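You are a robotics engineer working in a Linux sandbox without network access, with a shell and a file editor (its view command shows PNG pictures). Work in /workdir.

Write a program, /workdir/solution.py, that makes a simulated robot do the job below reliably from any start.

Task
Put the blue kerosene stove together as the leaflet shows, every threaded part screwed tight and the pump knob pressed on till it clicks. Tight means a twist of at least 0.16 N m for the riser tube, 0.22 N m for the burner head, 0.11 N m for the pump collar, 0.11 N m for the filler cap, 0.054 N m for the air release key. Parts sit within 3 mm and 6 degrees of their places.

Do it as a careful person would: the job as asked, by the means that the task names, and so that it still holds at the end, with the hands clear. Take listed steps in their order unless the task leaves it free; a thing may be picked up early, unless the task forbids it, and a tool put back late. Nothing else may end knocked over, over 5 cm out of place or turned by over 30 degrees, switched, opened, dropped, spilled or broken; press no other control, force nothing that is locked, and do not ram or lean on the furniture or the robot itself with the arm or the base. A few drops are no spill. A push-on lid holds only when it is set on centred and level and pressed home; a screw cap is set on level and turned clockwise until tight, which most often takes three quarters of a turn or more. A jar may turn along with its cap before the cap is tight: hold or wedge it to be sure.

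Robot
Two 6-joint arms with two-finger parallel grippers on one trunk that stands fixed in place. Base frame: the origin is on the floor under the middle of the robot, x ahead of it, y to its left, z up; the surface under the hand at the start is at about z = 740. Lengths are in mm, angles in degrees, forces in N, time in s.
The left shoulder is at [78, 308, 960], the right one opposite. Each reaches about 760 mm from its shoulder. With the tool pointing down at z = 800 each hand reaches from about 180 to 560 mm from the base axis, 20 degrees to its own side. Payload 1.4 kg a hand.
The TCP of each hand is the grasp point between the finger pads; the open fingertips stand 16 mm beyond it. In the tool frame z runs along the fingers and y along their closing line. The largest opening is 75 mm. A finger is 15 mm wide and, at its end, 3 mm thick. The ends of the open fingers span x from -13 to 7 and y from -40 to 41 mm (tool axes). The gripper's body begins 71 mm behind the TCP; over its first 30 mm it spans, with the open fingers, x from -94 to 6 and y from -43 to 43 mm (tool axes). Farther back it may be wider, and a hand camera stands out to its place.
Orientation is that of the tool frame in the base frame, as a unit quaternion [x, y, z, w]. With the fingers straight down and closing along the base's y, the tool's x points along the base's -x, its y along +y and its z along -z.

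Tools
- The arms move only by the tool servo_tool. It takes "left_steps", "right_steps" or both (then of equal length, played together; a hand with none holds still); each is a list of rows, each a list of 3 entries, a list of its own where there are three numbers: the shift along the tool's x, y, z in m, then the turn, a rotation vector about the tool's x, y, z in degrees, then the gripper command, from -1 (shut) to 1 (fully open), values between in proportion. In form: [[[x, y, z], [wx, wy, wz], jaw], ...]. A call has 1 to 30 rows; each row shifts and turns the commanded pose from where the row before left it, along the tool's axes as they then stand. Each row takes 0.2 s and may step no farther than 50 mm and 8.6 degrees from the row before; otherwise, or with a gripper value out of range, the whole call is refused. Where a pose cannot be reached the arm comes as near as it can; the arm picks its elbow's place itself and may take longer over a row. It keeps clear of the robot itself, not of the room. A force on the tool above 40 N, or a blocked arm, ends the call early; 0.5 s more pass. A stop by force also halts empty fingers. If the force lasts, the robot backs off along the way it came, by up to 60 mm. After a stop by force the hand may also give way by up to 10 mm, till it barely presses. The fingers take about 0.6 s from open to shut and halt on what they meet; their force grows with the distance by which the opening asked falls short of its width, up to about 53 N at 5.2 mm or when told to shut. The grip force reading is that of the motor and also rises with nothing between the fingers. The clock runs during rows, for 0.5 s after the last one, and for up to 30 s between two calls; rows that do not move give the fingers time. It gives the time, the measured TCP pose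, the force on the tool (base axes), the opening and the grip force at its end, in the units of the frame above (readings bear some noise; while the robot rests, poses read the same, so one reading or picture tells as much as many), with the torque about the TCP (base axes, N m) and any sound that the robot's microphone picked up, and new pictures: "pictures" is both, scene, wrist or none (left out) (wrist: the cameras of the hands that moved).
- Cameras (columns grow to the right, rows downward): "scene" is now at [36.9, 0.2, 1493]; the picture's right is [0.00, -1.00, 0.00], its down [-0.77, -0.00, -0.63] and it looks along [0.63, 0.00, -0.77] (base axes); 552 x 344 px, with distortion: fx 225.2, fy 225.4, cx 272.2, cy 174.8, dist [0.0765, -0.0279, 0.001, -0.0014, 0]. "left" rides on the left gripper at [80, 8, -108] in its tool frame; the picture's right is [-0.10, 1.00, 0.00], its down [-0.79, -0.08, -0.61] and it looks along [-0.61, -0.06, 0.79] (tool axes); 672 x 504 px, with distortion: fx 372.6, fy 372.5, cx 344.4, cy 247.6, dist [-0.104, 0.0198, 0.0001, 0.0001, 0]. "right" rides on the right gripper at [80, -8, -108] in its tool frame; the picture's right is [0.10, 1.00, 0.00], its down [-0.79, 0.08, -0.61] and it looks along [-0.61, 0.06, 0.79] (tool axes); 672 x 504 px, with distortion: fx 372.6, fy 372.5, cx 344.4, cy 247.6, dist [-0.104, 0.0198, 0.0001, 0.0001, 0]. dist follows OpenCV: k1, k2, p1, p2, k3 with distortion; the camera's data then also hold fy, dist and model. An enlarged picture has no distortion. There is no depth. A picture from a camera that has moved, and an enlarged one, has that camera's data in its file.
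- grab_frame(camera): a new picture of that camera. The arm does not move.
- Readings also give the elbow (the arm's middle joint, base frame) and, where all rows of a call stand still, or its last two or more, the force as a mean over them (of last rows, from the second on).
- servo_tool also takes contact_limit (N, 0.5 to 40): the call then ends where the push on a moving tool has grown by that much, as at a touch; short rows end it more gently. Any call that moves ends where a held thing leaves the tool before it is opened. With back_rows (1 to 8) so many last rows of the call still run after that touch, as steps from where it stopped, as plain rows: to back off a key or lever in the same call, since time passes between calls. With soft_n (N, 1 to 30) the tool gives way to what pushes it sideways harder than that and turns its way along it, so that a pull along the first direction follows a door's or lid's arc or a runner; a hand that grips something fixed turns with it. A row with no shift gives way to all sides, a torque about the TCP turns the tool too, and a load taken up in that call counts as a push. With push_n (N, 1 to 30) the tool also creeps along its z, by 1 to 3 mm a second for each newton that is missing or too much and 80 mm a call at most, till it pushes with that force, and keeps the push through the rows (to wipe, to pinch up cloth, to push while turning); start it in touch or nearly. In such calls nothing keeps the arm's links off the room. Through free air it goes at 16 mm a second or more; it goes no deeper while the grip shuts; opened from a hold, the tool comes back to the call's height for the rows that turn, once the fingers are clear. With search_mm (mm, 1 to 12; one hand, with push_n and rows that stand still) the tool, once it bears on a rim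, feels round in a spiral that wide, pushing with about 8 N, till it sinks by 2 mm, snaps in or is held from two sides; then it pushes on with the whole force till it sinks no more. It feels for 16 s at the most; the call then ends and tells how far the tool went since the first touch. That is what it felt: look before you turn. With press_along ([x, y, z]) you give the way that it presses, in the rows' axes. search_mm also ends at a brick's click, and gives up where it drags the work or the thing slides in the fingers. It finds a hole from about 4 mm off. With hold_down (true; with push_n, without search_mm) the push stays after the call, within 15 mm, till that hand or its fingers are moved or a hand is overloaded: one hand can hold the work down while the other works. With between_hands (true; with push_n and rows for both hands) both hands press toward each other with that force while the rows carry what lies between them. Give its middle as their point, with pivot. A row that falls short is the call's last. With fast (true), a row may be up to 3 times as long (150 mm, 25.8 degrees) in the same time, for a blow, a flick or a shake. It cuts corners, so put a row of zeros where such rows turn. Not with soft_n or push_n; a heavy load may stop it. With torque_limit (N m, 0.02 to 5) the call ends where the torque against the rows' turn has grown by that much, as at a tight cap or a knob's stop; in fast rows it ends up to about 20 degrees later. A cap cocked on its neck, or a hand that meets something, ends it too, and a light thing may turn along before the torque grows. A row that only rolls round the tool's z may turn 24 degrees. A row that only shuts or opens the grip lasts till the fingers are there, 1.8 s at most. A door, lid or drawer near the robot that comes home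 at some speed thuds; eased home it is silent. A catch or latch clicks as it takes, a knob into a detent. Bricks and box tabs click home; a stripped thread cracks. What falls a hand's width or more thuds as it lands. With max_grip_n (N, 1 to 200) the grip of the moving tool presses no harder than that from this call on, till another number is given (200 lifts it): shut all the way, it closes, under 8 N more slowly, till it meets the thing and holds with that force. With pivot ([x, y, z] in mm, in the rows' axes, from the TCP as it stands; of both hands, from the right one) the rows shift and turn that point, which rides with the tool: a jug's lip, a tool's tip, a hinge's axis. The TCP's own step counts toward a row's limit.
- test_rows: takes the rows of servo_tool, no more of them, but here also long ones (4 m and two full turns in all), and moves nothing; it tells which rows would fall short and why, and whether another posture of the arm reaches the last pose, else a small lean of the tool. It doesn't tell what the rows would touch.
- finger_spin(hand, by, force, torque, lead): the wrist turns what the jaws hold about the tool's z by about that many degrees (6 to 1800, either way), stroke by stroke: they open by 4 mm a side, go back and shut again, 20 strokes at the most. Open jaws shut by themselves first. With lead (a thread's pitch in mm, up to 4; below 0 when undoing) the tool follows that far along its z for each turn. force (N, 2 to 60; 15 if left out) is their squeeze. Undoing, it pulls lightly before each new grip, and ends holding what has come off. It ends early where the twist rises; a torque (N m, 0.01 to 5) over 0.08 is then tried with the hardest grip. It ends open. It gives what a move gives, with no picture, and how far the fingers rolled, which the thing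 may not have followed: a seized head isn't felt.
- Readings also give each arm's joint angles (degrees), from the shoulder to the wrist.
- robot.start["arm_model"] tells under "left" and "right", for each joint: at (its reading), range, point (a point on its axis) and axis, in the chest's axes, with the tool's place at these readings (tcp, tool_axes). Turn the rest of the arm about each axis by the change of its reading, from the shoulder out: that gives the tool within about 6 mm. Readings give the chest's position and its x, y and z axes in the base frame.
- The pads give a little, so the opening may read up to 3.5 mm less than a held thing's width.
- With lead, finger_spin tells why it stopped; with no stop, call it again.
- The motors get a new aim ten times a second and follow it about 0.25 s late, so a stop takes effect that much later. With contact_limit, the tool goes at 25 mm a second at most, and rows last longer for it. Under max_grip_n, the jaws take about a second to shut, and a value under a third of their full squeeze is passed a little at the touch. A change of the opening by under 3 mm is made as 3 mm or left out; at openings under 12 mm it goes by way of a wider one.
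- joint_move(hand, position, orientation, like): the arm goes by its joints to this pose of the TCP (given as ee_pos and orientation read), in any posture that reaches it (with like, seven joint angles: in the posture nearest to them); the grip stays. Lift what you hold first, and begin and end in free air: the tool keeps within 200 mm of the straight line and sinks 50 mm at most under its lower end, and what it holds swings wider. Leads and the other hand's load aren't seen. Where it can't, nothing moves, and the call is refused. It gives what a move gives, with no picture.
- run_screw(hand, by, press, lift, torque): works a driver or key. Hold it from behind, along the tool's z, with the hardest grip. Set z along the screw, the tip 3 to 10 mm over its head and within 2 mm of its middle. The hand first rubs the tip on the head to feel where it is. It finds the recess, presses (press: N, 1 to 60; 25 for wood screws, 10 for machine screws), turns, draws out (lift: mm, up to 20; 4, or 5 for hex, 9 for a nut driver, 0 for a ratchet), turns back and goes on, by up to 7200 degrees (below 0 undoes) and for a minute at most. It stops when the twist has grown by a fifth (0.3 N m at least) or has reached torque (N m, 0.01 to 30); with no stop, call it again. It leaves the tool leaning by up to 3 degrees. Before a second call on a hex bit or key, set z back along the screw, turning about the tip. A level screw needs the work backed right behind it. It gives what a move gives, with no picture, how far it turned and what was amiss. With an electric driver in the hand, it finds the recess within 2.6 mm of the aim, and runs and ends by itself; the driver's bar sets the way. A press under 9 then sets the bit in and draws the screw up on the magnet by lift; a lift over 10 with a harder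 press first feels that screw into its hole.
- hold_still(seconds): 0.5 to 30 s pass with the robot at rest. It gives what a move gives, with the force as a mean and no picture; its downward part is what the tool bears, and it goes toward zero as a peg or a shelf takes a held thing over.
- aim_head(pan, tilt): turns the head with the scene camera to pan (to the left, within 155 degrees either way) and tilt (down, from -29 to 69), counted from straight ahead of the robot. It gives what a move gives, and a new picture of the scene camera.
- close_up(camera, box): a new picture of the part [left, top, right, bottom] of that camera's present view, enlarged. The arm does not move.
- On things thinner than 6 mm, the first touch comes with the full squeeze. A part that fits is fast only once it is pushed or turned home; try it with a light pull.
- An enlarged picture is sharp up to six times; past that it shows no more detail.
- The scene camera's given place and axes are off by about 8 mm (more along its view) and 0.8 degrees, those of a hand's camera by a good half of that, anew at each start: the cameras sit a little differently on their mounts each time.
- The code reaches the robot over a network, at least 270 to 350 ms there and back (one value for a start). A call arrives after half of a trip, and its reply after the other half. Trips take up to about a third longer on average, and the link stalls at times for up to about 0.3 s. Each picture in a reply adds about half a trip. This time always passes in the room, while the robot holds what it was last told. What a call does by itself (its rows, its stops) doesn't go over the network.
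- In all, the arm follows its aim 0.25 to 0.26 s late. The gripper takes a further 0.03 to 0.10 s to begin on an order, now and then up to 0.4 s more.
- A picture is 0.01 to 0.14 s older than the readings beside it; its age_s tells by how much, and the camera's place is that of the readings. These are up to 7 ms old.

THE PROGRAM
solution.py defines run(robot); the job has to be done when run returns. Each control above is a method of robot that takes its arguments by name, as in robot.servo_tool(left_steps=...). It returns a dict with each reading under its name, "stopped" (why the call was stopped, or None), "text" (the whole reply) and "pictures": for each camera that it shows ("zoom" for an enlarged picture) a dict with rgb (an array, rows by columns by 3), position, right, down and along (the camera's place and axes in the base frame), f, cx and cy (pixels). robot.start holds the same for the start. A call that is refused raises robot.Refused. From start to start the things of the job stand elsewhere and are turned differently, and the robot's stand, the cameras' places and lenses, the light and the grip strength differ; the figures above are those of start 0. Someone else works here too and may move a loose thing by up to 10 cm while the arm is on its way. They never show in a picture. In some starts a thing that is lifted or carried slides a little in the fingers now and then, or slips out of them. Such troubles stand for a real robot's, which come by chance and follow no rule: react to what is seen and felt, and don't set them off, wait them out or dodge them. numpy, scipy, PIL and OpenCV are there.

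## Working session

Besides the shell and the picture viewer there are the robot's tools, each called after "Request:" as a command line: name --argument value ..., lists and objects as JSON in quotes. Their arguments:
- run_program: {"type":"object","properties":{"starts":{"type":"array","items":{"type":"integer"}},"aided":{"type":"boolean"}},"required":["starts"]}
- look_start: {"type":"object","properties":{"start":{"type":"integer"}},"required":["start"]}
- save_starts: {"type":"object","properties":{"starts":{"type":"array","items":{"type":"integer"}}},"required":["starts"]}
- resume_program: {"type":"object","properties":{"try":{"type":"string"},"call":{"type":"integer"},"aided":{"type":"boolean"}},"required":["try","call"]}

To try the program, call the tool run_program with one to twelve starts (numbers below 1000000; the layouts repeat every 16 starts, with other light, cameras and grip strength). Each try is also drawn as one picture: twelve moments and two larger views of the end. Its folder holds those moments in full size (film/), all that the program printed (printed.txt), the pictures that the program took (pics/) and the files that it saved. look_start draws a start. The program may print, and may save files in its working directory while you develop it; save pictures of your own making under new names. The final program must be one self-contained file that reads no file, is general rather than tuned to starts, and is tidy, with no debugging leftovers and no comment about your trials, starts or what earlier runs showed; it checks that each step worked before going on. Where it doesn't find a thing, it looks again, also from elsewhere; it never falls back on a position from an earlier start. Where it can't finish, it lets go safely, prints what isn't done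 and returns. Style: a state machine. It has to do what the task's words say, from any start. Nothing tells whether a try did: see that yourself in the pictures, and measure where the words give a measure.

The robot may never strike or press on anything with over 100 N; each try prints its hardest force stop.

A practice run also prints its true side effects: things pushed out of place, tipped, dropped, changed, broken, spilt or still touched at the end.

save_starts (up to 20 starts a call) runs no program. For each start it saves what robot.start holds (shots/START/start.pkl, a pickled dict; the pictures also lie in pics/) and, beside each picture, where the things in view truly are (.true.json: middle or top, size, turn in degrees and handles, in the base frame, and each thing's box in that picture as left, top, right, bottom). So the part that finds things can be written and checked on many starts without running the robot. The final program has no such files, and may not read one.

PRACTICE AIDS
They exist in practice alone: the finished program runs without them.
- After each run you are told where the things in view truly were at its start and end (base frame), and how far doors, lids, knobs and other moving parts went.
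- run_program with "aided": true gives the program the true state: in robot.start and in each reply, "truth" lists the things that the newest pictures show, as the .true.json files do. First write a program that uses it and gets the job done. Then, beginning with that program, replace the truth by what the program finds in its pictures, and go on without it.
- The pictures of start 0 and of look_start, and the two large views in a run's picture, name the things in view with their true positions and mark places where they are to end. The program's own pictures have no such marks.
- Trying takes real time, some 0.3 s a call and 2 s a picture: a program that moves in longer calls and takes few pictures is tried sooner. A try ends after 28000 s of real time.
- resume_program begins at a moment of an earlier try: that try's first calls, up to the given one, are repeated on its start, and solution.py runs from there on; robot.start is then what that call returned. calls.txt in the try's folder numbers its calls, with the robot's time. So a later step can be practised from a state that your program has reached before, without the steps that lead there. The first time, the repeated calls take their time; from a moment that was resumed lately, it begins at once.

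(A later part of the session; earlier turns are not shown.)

```bash
cd /workdir; cat src/c_models.py src/c_search.py src/d_chain.py
```

```text
from b_vision import *


def finger_shapes(width):
    shapes = []
    for side in (1, -1):
        rings = [rectangle(x, sorted(side * (width / 2 + y) for y in across), z)
                 for z, x, across in ((15.5, (-7, 5.6), (0, 2.8)), (-2.7, (-21.6, 3.4), (0.1, 6.6)),
                                      (-45, (-58.8, 6.2), (2.5, 20.3)))]
        shapes += [Loft(rings[1], rings[0], GREY), Loft(rings[2], rings[1], GREY)]
    return shapes


def gripper_shapes(width):
    bases = [Loft(rectangle((-94, 7), sorted((side * (width / 2 + 2), side * (width / 2 + 28))), -62),
                  rectangle((-59, 7), sorted((side * (width / 2 + 2), side * (width / 2 + 21))), -45), GREY)
             for side in (1, -1)]
    return finger_shapes(width) + bases + [block((-94, 8), (-width / 2 - 30, width / 2 + 30), (-110, -58), GREY)]


def hole(radius, at):
    return Lathe([(radius, 0), (radius, 0.02), (0, 0.02)], HOLE, at, rims=[1])


DRUM = vec(164.3, 0, 0)
NECK = vec(164.3, -30.2, 118.0)
BARREL = vec(164.3, 30.2, 122.0)
SOCKETS = [flat_pose(77.6 * toward(angle) + UP * 43.2, angle) for angle in (60, 180, 300)]


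def tank_shapes():
    corner = math.degrees(math.acos((94 - 66.3) / DRUM[0]))
    outline = [94 * toward(a) for a in np.linspace(corner, 360 - corner, 50)]
    outline += [DRUM + 66.3 * toward(a) for a in np.linspace(-corner, corner, 34)]
    pipe = [3.95 * toward(a) for a in np.arange(22.5, 360, 45)]
    shapes = [prism(outline, 7, 9.4, BLUE, uprights=False),
              Lathe([(59.8, 9.4), (59.8, 103.4), (61.7, 103.4), (61.7, 104), (0, 104)], BLUE, DRUM, rims=[3]),
              Lathe([(13.6, 9.4), (13.6, 30.7), (2.8, 30.7), (2.8, 39), (0, 39)], BRASS, rims=[0, 1]),
              prism(pipe, 12.6, 105, BRASS, pose((0, 0, 20.6), turn([0, 90, 0]))),
              Lathe([(10.25, -14), (10.25, 0), (0, 0)], BRASS, NECK),
              hole(7.5, NECK),
              Lathe([(11.05, -18), (11.05, 0), (0, 0)], BRASS, BARREL),
              hole(7.6, BARREL)]
    for socket in SOCKETS:
        shapes += [block((-8.37, 8.37), (-7.39, 7.39), (-33.8, 0), BLUE, socket),
                   block((-4.84, 4.84), (-3.84, 3.84), (0, 0.02), HOLE, socket)]
    return shapes


def hexagon(across, z):
    return [across / math.sqrt(3) * toward(angle) + UP * z for angle in range(30, 390, 60)]


def holds(point, width, yaws=range(0, 360, 15)):
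    return [(flat_pose(point, yaw), width) for yaw in yaws]


class Kind:
    """A sort of part; period is the turn after which it looks the same.

    Its holds (frame, width) are places where the fingers can close on it, along the frame's y.
    Its posts (x, y, z, radius) are upright cylinders that stand for it in checks of clearance.
    """

    def __init__(self, name, shapes, radius, height, holds=(), period=0, posts=None, middle=None):
        self.name, self.shapes, self.radius, self.height = name, shapes, radius, height
        self.holds, self.period = holds, period
        self.posts = np.array(posts or [(0, 0, 0, radius), (0, 0, height, radius)], float)
        self.material = shapes[0].material
        self.middle = UP * height / 2 if middle is None else vec(*middle)
        self.reach = max(norm(shape.middle - self.middle) + shape.reach for shape in shapes)


RISER = Kind('riser tube', [
    Lathe([(13.15, 0), (13.15, 5.8), (9, 10), (9, 18.8)], BRASS, rims=[0, 1]),
    Loft(hexagon(25.4, 18.8), hexagon(25.4, 37), BRASS), Loft(hexagon(25.4, 37), hexagon(20.8, 39.1), BRASS, False),
    Lathe([(10, 39.1), (10, 45), (3.85, 45), (3.85, 56.2), (3, 57), (0, 57)], BRASS, rims=[1, 2, 4])],
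    14.7, 57, holds(26 * UP, 25.4, range(30, 390, 60)), 60, [(0, 0, 0, 14), (0, 0, 45, 14), (0, 0, 57, 4)])
CUP = Kind('priming cup', [
    Lathe([(4.4, 0), (20, 0), (25, 7.3), (25, 12.8), (23, 12.8), (20.7, 2.6), (4.4, 2.6), (4.4, 0)], BRASS,
          rims=range(7))], 25, 13, holds(10.5 * UP, 50))
HEAD = Kind('burner head', [
    Lathe([(12, 0), (12, 20), (24.1, 24.6), (25.1, 33.6), (25.1, 40.4), (21.4, 40.4), (21.4, 33.8), (6, 33.8),
           (6, 44.9), (4.5, 45.9), (0, 45.9)], BRASS, rims=[2, 3, 4, 5, 7, 9])], 25.1, 46, holds(35 * UP, 50.2),
    posts=[(0, 0, 0, 25), (0, 0, 40.3, 25), (0, 0, 46, 6)])
INNER_CAP = Kind('inner burner cap', [
    Lathe([(10.8, 15.6), (9.3, 18), (0, 18)], STEEL, rims=[0]), Lathe([(10.8, 0), (10.8, 15.6)], MIRROR, rims=[0])],
    10.7, 18, holds(14 * UP, 21.4))
OUTER_CAP = Kind('outer burner cap', [
    Lathe([(20.5, 1.3), (20.7, 25.4), (20.1, 26.8), (0, 26.8)], BLACK, rims=[0, 2])], 20.7, 28, holds(19 * UP, 41.4))
LEG = Kind('leg', [
    block((-4.9, 4.9), (-3.8, 3.8), (0, 154.5), BLACK), block((-31.6, -4.9), (-3.8, 3.8), (135, 144), BLACK)],
    6, 154.5, holds(135 * UP, 7.6, (0, 180)) + holds((-13.35, 0, 139.5), 36.5, (90, 270)), 360,
    [(0, 0, z, 6) for z in range(0, 150, 14)] + [(0, 0, 154.5, 6)] + [(x, 0, 144, 5.5) for x in (-10, -19, -28)])
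RING = Kind('pot ring', [Lathe([(42.5, 0), (70, 0), (70, 4), (42.5, 4), (42.5, 0)], BLACK)]
            + [block((44, 68), (-3.5, 3.5), (4, 20), BLACK, flat_pose((0, 0, 0), angle)) for angle in range(0, 360, 90)],
            70, 20, [hold for a in range(0, 360, 90) for hold in holds(56 * toward(a) + 14 * UP, 24, (a - 90, a + 90))],
            90, [(*56 * toward(a)[:2], 4 if a % 90 else 20, 14) for a in range(0, 360, 10)])
FILLER_CAP = Kind('filler cap', [
    Lathe([(16.5, 0), (16.5, 16.8), (3, 16.8), (3, 23.3), (2, 24), (0, 24)], BRASS, rims=[0, 1, 4])],
    16.5, 24, holds(11.5 * UP, 33), posts=[(0, 0, 0, 16.5), (0, 0, 17, 16.5), (0, 0, 24, 3)])
KEY = Kind('air release key', [
    Lathe([(7.4, 0), (7.4, 9.5), (0, 9.5)], BRASS), block((-11.6, 11.6), (-2.1, 2.1), (10.3, 22), BRASS)],
    12, 22, holds(23.8 * UP, 4.2, (0, 180)) + holds(16 * UP, 23.2, (90, 270)), 180)
PLUNGER = Kind('pump plunger', [
    Lathe([(2.5, 14.7), (2.5, 100), (0, 100)], MIRROR, rims=[1]),
    Lathe([(7.65, 0.5), (7.65, 14.7), (0, 14.7)], DARK_WOOD)], 7.65, 100, holds(86 * UP, 5.4),
    posts=[(0, 0, 0, 7.65), (0, 0, 14.7, 7.65)] + [(0, 0, z, 3) for z in range(20, 101, 10)])
COLLAR = Kind('pump collar', [
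    Lathe([(16, 0), (16, 14.5), (15.6, 15), (0, 15)], BRASS, rims=[0, 1]), hole(3.65, (0, 0, 15))],
    16, 15, holds(11.5 * UP, 32))
KNOB = Kind('pump knob', [
    Lathe([(5.1, 0), (12.9, 7.7), (12.9, 20), (11.3, 22), (0, 22)], RED, rims=[0, 1, 2, 3])],
    12.9, 22, holds(14 * UP, 25.8))
RACK = Kind('rack', [
    block((-100, 100), (-29.7, 54.5), (0, 8.1), DARK_WOOD), block((-100, 100), (-15.8, 16), (8.1, 37.3), DARK_WOOD),
    hole(7.75, (75, 0, 37.3))], 110, 37.3, period=360,
    posts=[(x, 0, 37.3, 20) for x in range(-88, 89, 22)] + [(x, y, 8.1, 26) for x in range(-80, 81, 32) for y in (-8, 33)])
RACK_LEGS = [flat_pose((x, 0, 9), -90) for x in (25, -25, -75)]
RACK_PLUNGER = pose((75, 0, 10))
TANK = Kind('tank', tank_shapes(), 165, 122, period=360, middle=(70, 0, 40), posts=[
    (0, 0, 9.4, 94), (82, 0, 9.4, 80), (*DRUM[:2], 9.4, 66.3), (*DRUM[:2], 104, 61.7), (*NECK, 10.3), (*BARREL, 11),
    (0, 0, 30.7, 13.6), (0, 0, 39, 4)] + [(*socket[:3, 3], 10) for socket in SOCKETS]
    + [(x, 0, 24.6, 6) for x in range(20, 105, 10)])


def loaded_rack(legs):
    shapes = RACK.shapes + [shape.moved(frame) for frame in legs for shape in LEG.shapes]
    return Kind('rack', shapes, 110, 100 if legs else 37, period=360)


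class Thing:
    """A part and where it is thought to be: on the table, or at local in what carries it."""

    def __init__(self, kind, local, carrier=None):
        self.kind, self.local, self.carrier = kind, local, carrier

    @property
    def frame(self):
        return self.local if self.carrier is None else self.carrier.frame @ self.local

    @property
    def place(self):
        return self.frame[:3, 3]

    @property
    def posts(self):
        frame = self.frame
        posts = np.c_[apply(frame, self.kind.posts[:, :3]), self.kind.posts[:, 3]]
        posts[:, 2] += posts[:, 3] * math.sin(math.radians(lean_of(frame)))
        return posts

    def set(self, frame, carrier=None):
        self.local, self.carrier = frame if carrier is None else inverse(carrier.frame) @ frame, carrier


@lru_cache(maxsize=None)
def hull_points(width):
    """Points on the outside of the gripper and its camera, about 10 mm apart where they may come near things."""
    points = []
    for z in np.r_[15.5, 8, np.arange(-2.7, -57, -9)]:
        back = np.interp(-z, [-15.5, 2.7, 45, 57], [-7, -21.6, -58.8, -75])
        outer = np.interp(-z, [-15.5, 2.7, 45, 57], [2.8, 6.6, 20.3, 26])
        for x in np.linspace(back, 5.6, int((5.6 - back) / 10) + 2):
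            points += [(x, side * (width / 2 + y), z) for side in (1, -1) for y in (0, outer)]
    across = max(width / 2 + 29, 46)
    points += [(x, y, -60) for x in np.linspace(-94, 7, 8) for y in np.linspace(-across, across, 9)]
    points += [(x, y, z) for x in (-94, -44, 7) for y in (-44, 0, 44) for z in (-85, -110, -140, -175)]
    camera = ((40, -90), (40, -125), (66, -95), (91, -97), (108, -120), (84, -138))
    points += [(x, y, z) for x, z in camera for y in (-24, 0, 24)]
    return np.array(points)


def gap_between(points, posts):
    """The least distance from points (x, y, z, radius) to posts; below zero where they overlap."""
    if not len(posts):
        return 1e3
    side = np.hypot(points[:, None, 0] - posts[:, 0], points[:, None, 1] - posts[:, 1]) - posts[:, 3] - points[:, 3:]
    over = points[:, None, 2] - posts[:, 2]
    return float((np.hypot(np.maximum(side, 0), np.maximum(over, 0)) + np.minimum(np.maximum(side, over), 0)).min())
from c_models import *


# ---------------------------------------------------------------------------
# Searching a picture for parts that stand on the table
# ---------------------------------------------------------------------------

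TABLE = 740.0
GOOD_MATCH = 0.6


def pixel_grid(middle, count, step):
    line = np.arange(-count, count + 1) * step
    return np.stack(np.meshgrid(line + middle[0], line + middle[1]), -1)


class Search:
    """Looks for the shapes of parts among the colours of a view, leaving out what the bodies in hidden cover."""

    def __init__(self, view, hidden):
        self.view = view
        pixels = np.stack(np.meshgrid(np.arange(2, view.width, 4), np.arange(2, view.height, 4)), -1)
        material = cast(hidden, view.eye, view.rays(pixels), TABLE)[1].reshape(pixels.shape[:2])
        clear = cv2.erode((material == WOOD).astype(np.float32), np.ones((3, 3)))
        self.clear = cv2.resize(clear, (view.width, view.height))
        self.clear[[0, -1]] = self.clear[:, [0, -1]] = 0

    def spots(self, kind):
        """Places on the table where a patch of the kind's colour shows, and how wide each patch is."""
        mask = (self.view.likeness[kind.material] * self.clear > 0.5).astype(np.uint8)
        _, _, boxes, middles = cv2.connectedComponentsWithStats(cv2.morphologyEx(mask, cv2.MORPH_CLOSE, np.ones((3, 3))))
        for box, point in zip(boxes[1:], self.view.on_level(middles[1:], TABLE + kind.middle[2]) if mask.any() else ()):
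            scale = norm(point - self.view.eye) / self.view.focal[0]
            if box[4] * scale ** 2 > 0.3 * kind.radius ** 2 and max(box[2:4]) * scale < 6 * kind.reach + 120:
                yield point - UP * kind.middle[2], max(box[2:4]) * scale

    def shows(self, thing):
        """Whether the thing would be in plain sight where it is thought to be."""
        middle, radius = apply(thing.frame, thing.kind.middle), thing.kind.radius
        points = middle + [0.7 * radius * toward(angle) for angle in range(0, 360, 45)]
        steep = unit(self.view.eye - middle)[2] > 0.55 and (middle - self.view.eye) @ self.view.frame[:3, 2] > 40
        return steep and sample(self.clear, self.view.project(points)).mean() > 0.8

    def match(self, kind, frame, span):
        """How well the kind matches at best within span of frame, and where."""
        view, middle = self.view, apply(frame, kind.middle)
        centre, scale = view.project(middle), view.focal[0] / ((middle - view.eye) @ view.frame[:3, 2])
        step = kind.reach * scale / 22
        inner, outer = pixel_grid(centre, 28, step), pixel_grid(centre, 29 + int(span * scale / step), step)
        drawn = cast([(kind.shapes, frame)], view.eye, view.rays(inner), TABLE - 0.5)[1].reshape(inner.shape[:2])
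        body = (drawn > WOOD).astype(np.float32)
        margin = 3 if step > 0.8 else 5
        ring = cv2.dilate(body, np.ones((margin + 4,) * 2)) - cv2.dilate(body, np.ones((margin,) * 2))
        clear = sample(self.clear, outer)

        def total(mask, material=None):
            image = clear if material is None else sample(view.likeness[material], outer) * clear
            return cv2.matchTemplate(image, mask.astype(np.float32), cv2.TM_CCORR)
        shown = {material: total(drawn == material) for material in set(np.unique(drawn)) & set(view.likeness) - {WOOD}}
        weights = {material: (np.maximum(area, 0) + 1) ** -0.5 for material, area in shown.items()}
        filled = sum(total(drawn == material, material) * weights[material] for material in shown)
        filled = filled / (sum(shown[material] * weights[material] for material in shown) + 0.1)
        around = total(ring) + 1
        spilt = (0.6 * total(ring, kind.material) + 0.4 * (around - total(ring, WOOD))) / around
        share = total(body) / (body.sum() + 1)
        quality = (filled - spilt) * (0.85 + 0.15 * share) * (share > 0.45)
        best = np.array(np.unravel_index(quality.argmax(), quality.shape))
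        found = view.on_level(centre + (best[::-1] - (len(quality) - 1) / 2) * step, middle[2])[0]
        return quality.max(), shifted(frame, found - middle)

    def closest(self, kind, place, span, yaw=None):
        """The best match about a place, near that yaw or at any."""
        yaws = np.arange(0, max(kind.period, 1), 15) if yaw is None else [yaw]
        trials = [flat_pose(place, yaw) @ pose(-kind.middle * (1, 1, 0)) for yaw in yaws]
        quality, frame = max((self.match(kind, trial, span) for trial in trials), key=lambda pair: pair[0])
        for spread in (6, 3) if kind.period else (0,):
            trials = [frame @ flat_pose((0, 0, 0), yaw) for yaw in {-spread, 0, spread}]
            quality, frame = max((self.match(kind, trial, 0.2 * kind.reach) for trial in trials), key=lambda pair: pair[0])
        return quality, frame

    def candidates(self, kind, near=None, within=150.0):
        """Matches of the kind, the best first."""
        found = []
        for place, width in self.spots(kind):
            if (near is None or norm((place - near)[:2]) < within + width / 2) and 150 < place[0] < 950:
                found.append(self.closest(kind, place, max(width / 2 - kind.radius, 0) + 0.5 * kind.reach))
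        return sorted(found, key=lambda pair: -pair[0])


def distinct(matches):
    """The best few matches, each at a place of its own."""
    kept = []
    for quality, frame in sorted(matches, key=lambda match: -match[0]):
        if all(norm(frame[:3, 3] - other[:3, 3]) > 18 for _, other in kept):
            kept.append((quality, frame))
    return kept[:3]


def share_out(offers, eye, taken=()):
    """The best choice of at most one match (quality, frame) per kind such that no two claim the same patch."""
    if not offers:
        return 0.0, {}
    (kind, matches), rest = offers[0], offers[1:]
    best = share_out(rest, eye, taken)
    for quality, frame in matches:
        middle = apply(frame, kind.middle)
        apart = [norm(np.cross(middle - other, unit(middle - eye))) > 0.6 * (kind.radius + radius)
                 for other, radius in taken]
        if quality > GOOD_MATCH and all(apart):
            worth, chosen = share_out(rest, eye, (*taken, (middle, kind.radius)))
            if worth + quality - 0.3 > best[0]:
                best = worth + quality - 0.3, {**chosen, kind: frame}
    return best
from c_search import *


# ---------------------------------------------------------------------------
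# Kinematics. Joints: swivel, shoulder, elbow, wrist pitch, wrist yaw, roll
# ---------------------------------------------------------------------------

SHOULDER, UPPER_ARM, FOREARM, WRIST, HAND = vec(20, 0, 0), vec(0, 0, 264), vec(245, 0, 60), 74.0, vec(44, 0, 166.3)
# Near its full stretch the arm strays from its readings, so the elbow is kept well bent.
LOWEST, HIGHEST = vec(-140, -80, 44, -84, -84, -114), vec(140, 112, 168, 84, 84, 114)


def link_frames(base, joints):
    """The frames at the six joints and the tool's frame."""
    swivel, shoulder, elbow, pitch, yaw, roll = joints
    frames = [flat_pose(base, swivel)]
    for offset, rotation in ((SHOULDER, turn([0, shoulder, 0])), (UPPER_ARM, turn([0, elbow - 90, 0])),
                             (FOREARM, turn([0, pitch - 90, 0])), (-UP * WRIST, turn([yaw, 0, 0])),
                             (0 * UP, TOOL_DOWN @ turn([0, 0, roll])), (HAND, None)):
        frames.append(frames[-1] @ pose(offset, rotation))
    return frames


def tool_at(base, joints):
    return link_frames(base, joints)[-1]


def joints_for(base, tool, stretch=False):
    """The joints that give this tool pose, or None where it lies beyond the stretched arm."""
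    wrist = apply(tool, -HAND) - base
    swivel = heading(wrist)
    axes = turn([0, 0, -swivel]) @ tool[:3, :3] @ TOOL_DOWN
    tilt = math.atan2(axes[0, 2], axes[2, 2])
    yaw = -math.degrees(math.asin(np.clip(axes[1, 2], -1, 1)))
    roll = -math.degrees(math.atan2(axes[1, 0], axes[1, 1]))
    out, up = math.hypot(*wrist[:2]) + WRIST * math.sin(tilt) - SHOULDER[0], wrist[2] + WRIST * math.cos(tilt)
    upper, fore = norm(UPPER_ARM), norm(FOREARM)
    cosine = (out * out + up * up - upper ** 2 - fore ** 2) / (2 * upper * fore)
    if abs(cosine) > 1 and not stretch:
        return None
    bend = math.acos(np.clip(cosine, -1, 1))
    shoulder = math.degrees(math.atan2(out, up) - math.atan2(fore * math.sin(bend), upper + fore * math.cos(bend)))
    elbow = math.degrees(bend + math.atan2(FOREARM[2], FOREARM[0]))
    return vec(swivel, shoulder, elbow, math.degrees(tilt) + 180 - shoulder - elbow, yaw, roll)


def joint_slack(joints):
    """How many degrees the joints stand inside their working ranges."""
    return -90.0 if joints is None else float(np.minimum(joints - LOWEST, HIGHEST - joints).min())


def joint_twists(base, joints, point):
    """Per joint, the motion of a point on the tool (mm per radian) and the joint's axis."""
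    frames = link_frames(base, joints)
    axes = np.array([frame[:3, column] for frame, column in zip(frames, (2, 1, 1, 1, 0, 2))])
    return np.cross(axes, point - np.array([frame[:3, 3] for frame in frames[:6]])), axes
```

```bash
cd /workdir; cat src/e_arm.py src/f_belief.py src/g_bench.py
```

```text
from d_chain import *

SIDES = {'left': 1, 'right': -1}
STIFFNESS = vec(80, 80, 80, 10, 10, 10) * 1000 * math.pi / 180
USUAL_FRICTION = vec(0.4, 1.5, 1.3, 1.1, 1.05, 0.8)
TRAILING = vec(0, 0, 0, 0.4, 0.4, 0.4)
SHOULDER_ONLY, WRIST_ONLY = vec(0, 1, 0, 0, 0, 0), vec(0, 0, 0, 1, 1, 0)


def read_pose(reply, side):
    return pose(reply[side + '_ee_pos'], Rotation.from_quat(reply[side + '_orientation']).as_matrix())


class Drive:
    """Moves the joints of one arm along given paths, leading each joint by the friction that it has shown."""

    def __init__(self, robot, side):
        self.robot, self.side, self.sign = robot, side, SIDES[side]
        model = robot.start['arm_model'][side]
        self.base = vec(*model['point'][0][:2], model['point'][1][2]) + robot.start['chest position']
        self.joints, self.sounds = None, ''
        self.play = np.zeros(6)
        self.read(robot.start)
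        self.halt()
        self.sag, self.friction = vec(0, 0, -0.5, 0.3, 0, 0), USUAL_FRICTION.copy()
        self.jaw, self.adrift = 75.0, False

    def read(self, reply):
        self.reply = reply
        self.sounds += reply.get('heard') or ''
        angles = np.array(reply[self.side + '_joint angles'])[[0, 1, 3, 4, 5, 6]] - vec(0, 0, 0, 0, 90, 0)
        angles *= vec(-self.sign, 1, 1, 1, self.sign, -self.sign)
        tool = tool_at(self.base, angles)
        shifts, axes = joint_twists(self.base, angles, tool[:3, 3])
        slopes = np.vstack([np.radians(shifts.T) * 0.5, axes.T * 0.8, np.eye(6)])
        gap = twist_between(tool, read_pose(reply, self.side)) * vec(0.5, 0.5, 0.5, 0.8, 0.8, 0.8)
        joints = angles + np.linalg.lstsq(slopes, np.r_[gap, np.zeros(6)], rcond=None)[0]
        if self.joints is not None:
            self.play = np.clip(self.play + (joints - self.joints) / 0.15, -1, 1)
        self.joints = joints
        self.width = reply[self.side + '_grip_width']

    def load_for(self, joints, force, torque=(0, 0, 0)):
        """By how much the motors must lead for the tool to give this force (N) and torque (N m)."""
        shifts, axes = joint_twists(self.base, joints, tool_at(self.base, joints)[:3, 3])
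        return (shifts @ force + axes @ torque * 1000) / STIFFNESS

    def force_for(self, shift):
        """The force that would move the free tool by shift."""
        shifts, _ = joint_twists(self.base, self.joints, tool_at(self.base, self.joints)[:3, 3])
        return np.linalg.solve(np.radians(shifts.T / STIFFNESS) @ shifts, shift)

    def orders(self, path, start=None):
        """Motor orders that take the joints along path; each joint is led by its friction, the way it has to go."""
        at = before = self.joints if start is None else start
        orders = []
        for index, joints in enumerate(path):
            moving = abs(joints - at) > 0.04
            self.way = np.where(moving, np.sign(joints - at), self.way)
            pace = (joints - before) * TRAILING * (index < len(path) - 1)
            orders.append(joints + self.sag + self.way * self.friction + pace)
            at, before = np.where(moving, joints, at), joints
        return orders

    def rows(self, orders, jaw=None, counts=None, fast=False):
        rows = []
        self.jaw = self.jaw if jaw is None else jaw
        orders = np.clip(orders, LOWEST - 3.5, HIGHEST + 3.5)
        for order, count in zip(orders, self.row_counts(orders, fast) if counts is None else counts):
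            for part in np.linspace(self.order, order, count + 1)[1:]:
                aim = tool_at(self.base, part)
                step = twist_between(np.eye(4), inverse(self.aim) @ aim)
                rows.append([(step[:3] / 1000).tolist(), step[3:].tolist(), float(np.clip(self.jaw / 37.5 - 1, -1, 1))])
                self.aim = aim
            self.order = order
        return rows

    def row_counts(self, orders, fast=False):
        aims = [self.aim] + [tool_at(self.base, order) for order in orders]
        steps = [twist_between(*pair) / (3 if fast else 1) for pair in zip(aims, aims[1:])]
        return [int(max(norm(step[:3]) / 45, norm(step[3:]) / 8)) + 1 for step in steps]

    def send(self, rows, **options):
        return play_rows({self: rows}, **options)

    def jump(self, joints):
        """Go to joints by the robot's own planning, which also sets the commanded pose anew."""
        tool = tool_at(self.base, joints)
        self.read(self.robot.joint_move(hand=self.side, position=tool[:3, 3].tolist(),
                                        orientation=Rotation.from_matrix(tool[:3, :3]).as_quat().tolist(),
                                        like=list(self.reply[self.side + '_joint angles'])))
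        self.order, self.aim, self.way, self.adrift = joints, tool, np.zeros(6), False

    def anchor(self):
        """Get the commanded pose in hand again, after the robot has changed it by itself."""
        try:
            self.jump(np.clip(self.joints + self.sag, LOWEST - 3.5, HIGHEST + 3.5))
        except self.robot.Refused as refusal:
            DEV.say('anchor refused', str(refusal)[:150])  # dev
            self.adrift = True

    def halt(self):
        self.order, self.aim, self.way = self.joints, tool_at(self.base, self.joints), np.zeros(6)

    def follow(self, path, jaw=None, fast=False):
        """Go along a path through free air, and learn from where the joints come to rest."""
        start = self.joints
        before = ([start] + path)[-2]
        easing = [0.25 * before + 0.75 * path[-1]] if abs(path[-1] - before).max() > 1.5 else []
        orders = self.orders(path[:-1] + easing + path[-1:])
        if self.send(self.rows(orders + orders[-1:] * (3 if fast else 1), jaw, fast=fast), fast=fast):
            miss = np.clip(path[-1] - self.joints, -1.5, 1.5) * (abs(self.joints - start) > 0.5)
            self.sag += 0.4 * miss
            self.friction = np.clip(self.friction + 0.3 * miss * self.way, 0.4 * USUAL_FRICTION, 1.6 * USUAL_FRICTION)

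    def press(self, path, force, fast=False):
        """Go along a path on which the tool may meet something, and end pressing down with force."""
        orders = self.orders(path + path[-1:])
        shares = np.ones(len(orders)) if fast else ramp(np.arange(len(orders)), len(orders) - 3, len(orders) - 1)
        load = self.load_for(path[-1], -force * UP)
        return self.send(self.rows([order + share * load for order, share in zip(orders, shares)], fast=fast), fast=fast)

    def point_wrist(self, joints):
        """Move the shoulder, then bring the wrist up to its angles from below; the other joints rest."""
        rest = self.joints + self.sag
        move = (joints - self.joints) * SHOULDER_ONLY
        ahead, lead = (joints - self.joints) * WRIST_ONLY, self.friction * WRIST_ONLY
        lifted = rest + move + np.sign(move) * self.friction
        back = np.minimum(ahead, 0) - 0.5 * WRIST_ONLY - lead
        orders = [lifted + self.way * lead] * bool(move.any())
        orders += [lifted + wrist for wrist in (back, back, ahead + lead - 0.3 * WRIST_ONLY, ahead + lead, ahead + lead)]
        self.send(self.rows(orders + [rest + move + ahead + 0.4 * lead]))
        self.sag += 0.8 * np.clip(joints - self.joints, -0.6, 0.6) * WRIST_ONLY
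        self.way = 0.4 * WRIST_ONLY

    def land(self, joints, force):
        """Lower the shoulder alone to its angle, and on till the tool would press with force."""
        start = self.order + (self.joints + self.sag + 0.8 * self.friction - self.order) * SHOULDER_ONLY
        end = self.order + (joints + self.sag + self.friction - self.order) * SHOULDER_ONLY
        self.send(self.rows([start, (start + end) / 2, end, end + self.load_for(joints, -force * UP)]))
        self.way[1] = 1

    def stir(self, force):
        """Urge the tool sideways with this force in all directions in turn, keeping its downward push."""
        middle = self.order - self.way * self.friction * WRIST_ONLY
        loads = [self.load_for(self.joints, force * toward(angle)) for angle in range(0, 540, 60)]
        orders = [middle + load + np.tanh(load / (0.3 * force)) * self.friction * WRIST_ONLY for load in loads]
        self.send(self.rows(orders + [middle]))
        self.way *= 1 - WRIST_ONLY

    def urge(self, rest, force, wag):
        """From the motor orders rest, push the tool sideways with force, wagging it to and fro with wag."""
        loads = [self.load_for(self.joints, force + side * wag) for side in (1, -1, 1, -1, 0)]
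        self.send(self.rows([rest + load + np.tanh(load / 0.3) * self.friction * WRIST_ONLY for load in loads]))

    def creep(self, joints):
        """Make up for the little by which the joints have missed."""
        miss, lead = joints - self.joints, self.order - self.joints - self.sag
        onward = np.sign(miss) * lead > 0.6 * self.friction
        order = np.where(onward, self.order + miss, joints + self.sag + 0.9 * np.sign(miss) * self.friction)
        order = np.where(abs(miss) > 0.1, order, self.order)
        self.way = np.where(abs(miss) > 0.1, np.sign(miss), self.way)
        self.send(self.rows([order, order]))


def play_rows(rows_of, **options):
    """Play the rows of one arm or of both together; False if a stop has ended them."""
    robot, count = next(iter(rows_of)).robot, max(len(rows) for rows in rows_of.values())
    for first in range(0, count, 30):
        reply = robot.servo_tool(**{arm.side + '_steps': rows[first:first + 30] for arm, rows in rows_of.items()},
                                 **options)
        cut_short = reply['stopped'] or next((key for key in reply if 'out of reach' in key), None)
        for arm in rows_of:
            arm.read(reply)
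            if cut_short:
                arm.halt()
            if cut_short or arm.adrift and first + 30 >= count:
                arm.anchor()
        if cut_short:
            return False
    return True
from e_arm import *


# ---------------------------------------------------------------------------
# What is known of the arms' and cameras' errors and of the tank's place
# ---------------------------------------------------------------------------

UNMODELLED = np.diag(vec(0.45, 0.45, 0.45, 0.14, 0.14, 0.14) ** 2)


class Belief:
    """Least-squares estimate of all unknowns from the sightings so far."""

    def __init__(self):
        self.values, self.priors, self.spreads = np.zeros(0), np.zeros(0), np.zeros(0)
        self.covariance = np.zeros((0, 0))
        self.sightings = []

    def add(self, priors, spreads):
        """New unknowns; returns their indices."""
        index = np.arange(len(priors)) + len(self.values)
        self.values, self.priors = np.r_[self.values, priors], np.r_[self.priors, priors]
        self.spreads = np.r_[self.spreads, spreads]
        self.covariance = block_diag(self.covariance, np.diag(np.square(spreads)))
        return index

    def slopes(self, predict, index):
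        here = predict(self.values)
        steps = np.eye(len(self.values))[index] * 1e-3
        return np.array([twist_between(here, predict(self.values + step)) for step in steps]).T / 1e-3

    def doubt(self, predict, index):
        slopes = self.slopes(predict, index)
        return slopes @ self.covariance[np.ix_(index, index)] @ slopes.T + UNMODELLED

    def observe(self, predict, index, seen, information):
        """Take in that the pose predict(values) was seen at seen."""
        weight = np.linalg.inv(np.linalg.inv(information + 1e-6 * np.eye(6)) + UNMODELLED)
        self.sightings.append([predict, index, seen, weight, self.slopes(predict, index)])
        for _ in range(3):
            normal = np.diag(self.spreads ** -2.0)
            pull = normal @ (self.priors - self.values)
            for predict, index, seen, weight, slopes in self.sightings:
                miss = twist_between(predict(self.values), seen)
                trust = slopes.T @ weight / (1 + miss @ weight @ miss / 40)
                normal[np.ix_(index, index)] += trust @ slopes
                pull[index] += trust @ miss
            self.covariance = np.linalg.inv(normal)
            self.values = self.values + self.covariance @ pull
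            for sighting in self.sightings[-8:]:
                sighting[4] = self.slopes(*sighting[:2])
from f_belief import *


# ---------------------------------------------------------------------------
# The things on the table
# ---------------------------------------------------------------------------

LOOSE_KINDS = (HEAD, CUP, RISER, FILLER_CAP, COLLAR, KEY, INNER_CAP, OUTER_CAP, KNOB, RING)
FIRM_KINDS = (RISER, CUP, HEAD, FILLER_CAP, COLLAR)
HEAD_AIMS = ((0, 56), (-25, 50), (25, 50), (0, 66), (0, 42))
TRUNK = np.array([(0, y, 1500, 148) for y in (-50, 0, 50)], float)
TILES = [vec(x, y, TABLE + 20) for y in (-290, 340) for x in (380, 650)]


class Trouble(Exception):
    """A step did not work out."""


def zoomed(robot, camera, lens, at, magnify):
    half = vec(lens.width, lens.height) / magnify / 2
    middle = np.clip(lens.project(at), half, vec(lens.width, lens.height) - half)
    box = [int(round(edge)) for edge in np.r_[middle - half, middle + half]]
    return View(robot.close_up(camera=camera, box=box)['pictures']['zoom'])


class Tank(Thing):
    """The tank's place (x, y, yaw) is among the unknowns of the belief."""

    def __init__(self, belief, frame):
        self.kind, self.carrier, self.belief = TANK, None, belief
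        self.loosen(15, 4, frame)

    def loosen(self, shift, turning, frame=None):
        frame = self.frame if frame is None else frame
        self.unknowns = self.belief.add([*frame[:2, 3], yaw_of(frame)], [shift, shift, turning])

    @property
    def frame(self):
        return standing(self.belief.values[self.unknowns])


def standing(place):
    return flat_pose((place[0], place[1], TABLE), place[2])


class Bench:
    """The things on the table, as far as they are known."""

    def __init__(self, robot):
        self.robot, self.belief = robot, Belief()
        self.tank = self.rack = None
        self.parts, self.legs = {}, []
        self.scene_error = np.zeros(3)

    @property
    def things(self):
        return [thing for thing in (self.tank, self.rack, *self.legs, *self.parts.values()) if thing]

    @property
    def loose(self):
        return [thing for kind, thing in self.parts.items() if kind in LOOSE_KINDS and thing.carrier is None]

    def posts(self, without=()):
        return np.vstack([TRUNK] + [thing.posts for thing in self.things if thing not in without])

    def bodies(self, without=()):
        return [(thing.kind.shapes, thing.frame) for thing in self.things if thing not in without]

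    def overview(self, aim):
        view = View(self.robot.aim_head(pan=aim[0], tilt=aim[1])['pictures']['scene'])
        view.frame = shifted(view.told, -self.scene_error)
        DEV.view(view, self)  # dev
        return view

    def tile(self, wide, middle, across=720):
        magnify = wide.width * norm(middle - wide.eye) / (wide.focal[0] * across)
        view = zoomed(self.robot, 'scene', wide, middle, min(magnify, 6))
        view.frame = shifted(view.told, -self.scene_error)
        DEV.view(view, self)  # dev
        return view

    def find_tank(self, wide):
        matches = Search(wide, []).candidates(TANK)
        if matches and matches[0][0] > 0.3:
            frame = matches[0][1]
            view = self.tile(wide, apply(frame, TANK.middle), 520)
            fit = fit_body([view], TANK.shapes, frame, [10, 10, 0.1, 0.01, 0.01, 4], 18, TABLE)
            return standing([*fit.frame[:2, 3], yaw_of(fit.frame)]) if fit.support > 0.45 else None

    def find_rack(self, views, near=None):
        """Look for the rack with what stands in it."""
        contents = [thing for thing in self.legs if thing.carrier is self.rack]
        kind = loaded_rack([leg.local for leg in contents] if self.rack else RACK_LEGS)
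        hidden = self.bodies([self.rack, *contents, self.parts.get(PLUNGER), *self.loose])
        matches = [match for view in views for match in Search(view, view.gripper + hidden).candidates(kind, near, 220)]
        quality, frame = max(matches, key=lambda match: match[0], default=(0, None))
        if quality > GOOD_MATCH and self.rack:
            self.rack.set(frame)
        elif quality > GOOD_MATCH:
            self.rack = Thing(RACK, frame)
            self.legs = [Thing(LEG, local, self.rack) for local in RACK_LEGS]
            self.parts[PLUNGER] = Thing(PLUNGER, RACK_PLUNGER, self.rack)
        return quality > GOOD_MATCH

    def survey(self, aim):
        """Look over the whole table with the head's camera; returns the kinds of loose parts that it shows."""
        wide = self.overview(aim)
        if not self.tank:
            frame = self.find_tank(wide)
            if frame is None:
                return []
            self.tank = Tank(self.belief, frame)
        views = [self.tile(wide, middle) for middle in TILES]
        self.find_rack(views, self.rack and self.rack.place)
        searches = [Search(view, self.bodies(self.loose)) for view in views]
        offers = []
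        for kind in LOOSE_KINDS:
            if kind not in self.parts or self.parts[kind].carrier is None:
                matches = [match for search in searches for match in search.candidates(kind)]
                offers.append((kind, distinct(matches)))
        chosen = share_out(offers, wide.eye)[1]
        for kind, frame in chosen.items():
            self.parts.setdefault(kind, Thing(kind, frame)).set(frame)
        return list(chosen)

    def realign(self, before):
        """Carry the head camera's findings along with the tank, which it had seen at before."""
        error = before[:3, 3] - self.tank.place
        self.scene_error += error
        for thing in (self.rack, *self.loose):
            thing.set(shifted(thing.frame, -error))

    def refresh(self, view, wanted=None):
        """Bring the places of the loose parts in a hand's view up to date; returns those that it shows."""
        search = Search(view, view.gripper + self.bodies(self.loose))
        offers = []
        for thing in self.loose:
            kind, shows = thing.kind, search.shows(thing) and norm(thing.place - view.eye) < 480
            if shows or thing is wanted:
                matches = [search.closest(kind, thing.place, 22, yaw_of(thing.frame))] if shows else []
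                if not shows or matches[0][0] < 0.75:
                    matches += [(quality - 0.05, frame) for quality, frame in search.candidates(kind, thing.place)]
                offers.append((kind, distinct(matches)))
        unseen = [(apply(thing.frame, thing.kind.middle), thing.kind.radius)
                  for thing in self.loose if thing.kind not in dict(offers)]
        chosen = share_out(offers, view.eye, unseen)[1]
        DEV.say('refresh', [(k.name[-6:], round(float(m[0][0]), 2) if m else 0, round(norm(chosen[k][:3, 3] - self.parts[k].place)) if k in chosen else None) for k, m in offers])  # dev
        for kind, frame in chosen.items():
            self.parts[kind].set(frame)
        return [self.parts[kind] for kind in chosen]

    def align(self, view, part):
        """Turn a part with flats or lugs to where its edges show best."""
        kind, others = part.kind, view.gripper + self.bodies([part])
        frame = fit_body([view], kind.shapes, part.frame, [5, 5, 2, 1, 1, 5], 6, TABLE, others).frame

        def clarity(yaw):
            edges = Edges(view, kind.shapes, frame @ flat_pose((0, 0, 0), yaw), others, TABLE, 3, 3)
            return edges.targets(np.zeros(len(edges.pixels)), 2.0)[1].mean() if len(edges.pixels) else 0
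        yaw = max(kind.period * (np.arange(30) / 30 - 0.5), key=clarity)
        DEV.say('align', kind.name, yaw)  # dev
        part.set(standing([*part.place[:2], yaw_of(frame) + yaw]))

    def discover(self, view, kind):
        """Search a hand's view for a part whose place is not known."""
        known = [(apply(thing.frame, thing.kind.middle), thing.kind.radius) for thing in self.loose]
        matches = distinct(Search(view, view.gripper + self.bodies(self.loose)).candidates(kind))
        for frame in share_out([(kind, matches)], view.eye, known)[1].values():
            self.parts[kind] = Thing(kind, frame)

    def forget(self, thing):
        self.parts = {kind: other for kind, other in self.parts.items() if other is not thing}
        self.legs = [leg for leg in self.legs if leg is not thing]

    def sight(self, thing, views, shift=4.0, turning=5.0):
        """Fit a thing that stands on the table in views from one place, and learn from it about the arm."""
        view, frozen, middle = views[0], views[0].frame, pose(thing.kind.middle)
        upright = (LEG,) if thing is self.rack else FIRM_KINDS
        contents = [part for part in self.things if part.carrier is thing and part.kind in upright]
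        shapes = thing.kind.shapes + [shape.moved(part.local) for part in contents for shape in part.kind.shapes]
        unknowns = thing.unknowns if thing is self.tank else self.belief.add(
            [*thing.place[:2], yaw_of(thing.frame)], [50, 50, 20 if thing.kind.period else 0.01])

        def predict(values):
            return frozen @ inverse(view.place(values)) @ standing(values[unknowns]) @ middle
        index = np.r_[view.unknowns, unknowns]
        guess = predict(self.belief.values)
        if thing is self.tank:
            doubt = self.belief.doubt(predict, index)
            reach = max(2.5 * math.sqrt(np.trace(doubt[:3, :3])), 5)
        else:
            doubt = self.belief.doubt(predict, view.unknowns)
            doubt += np.diag(vec(shift, shift, 0, 0, 0, turning * bool(thing.kind.period)) ** 2)
            reach = 1.5 * shift
        others = view.gripper + self.bodies([thing, *contents])
        fit = fit_body(views, shapes, guess @ inverse(middle), 4 * doubt, reach, TABLE, others, guess[:3, 3])
        if fit.support < 0.8 and thing in (self.tank, self.rack):
            bolder = fit_body(views, shapes, guess @ inverse(middle), 36 * doubt, 3 * reach, TABLE, others, guess[:3, 3])
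            fit = bolder if bolder.support > fit.support + 0.1 else fit
        DEV.say('sight', thing.kind.name, round(reach, 1), twist_between(guess, fit.frame @ middle), round(fit.support, 2), fit.count)  # dev
        if fit.support > 0.5:
            self.belief.observe(predict, index, fit.frame @ middle, fit.information)
            if thing is not self.tank:
                thing.set(standing(self.belief.values[unknowns]))
            return fit

    def sight_tank(self, views):
        """Fit the tank, searching the first view for it if it is not where it was."""
        fit = self.sight(self.tank, views)
        if not fit:
            matches = Search(views[0], views[0].gripper).candidates(TANK, self.tank.place, 300)
            if matches and matches[0][0] > 0.45:
                self.tank.loosen(10, 4, matches[0][1])
                fit = self.sight(self.tank, views)
        return fit
```

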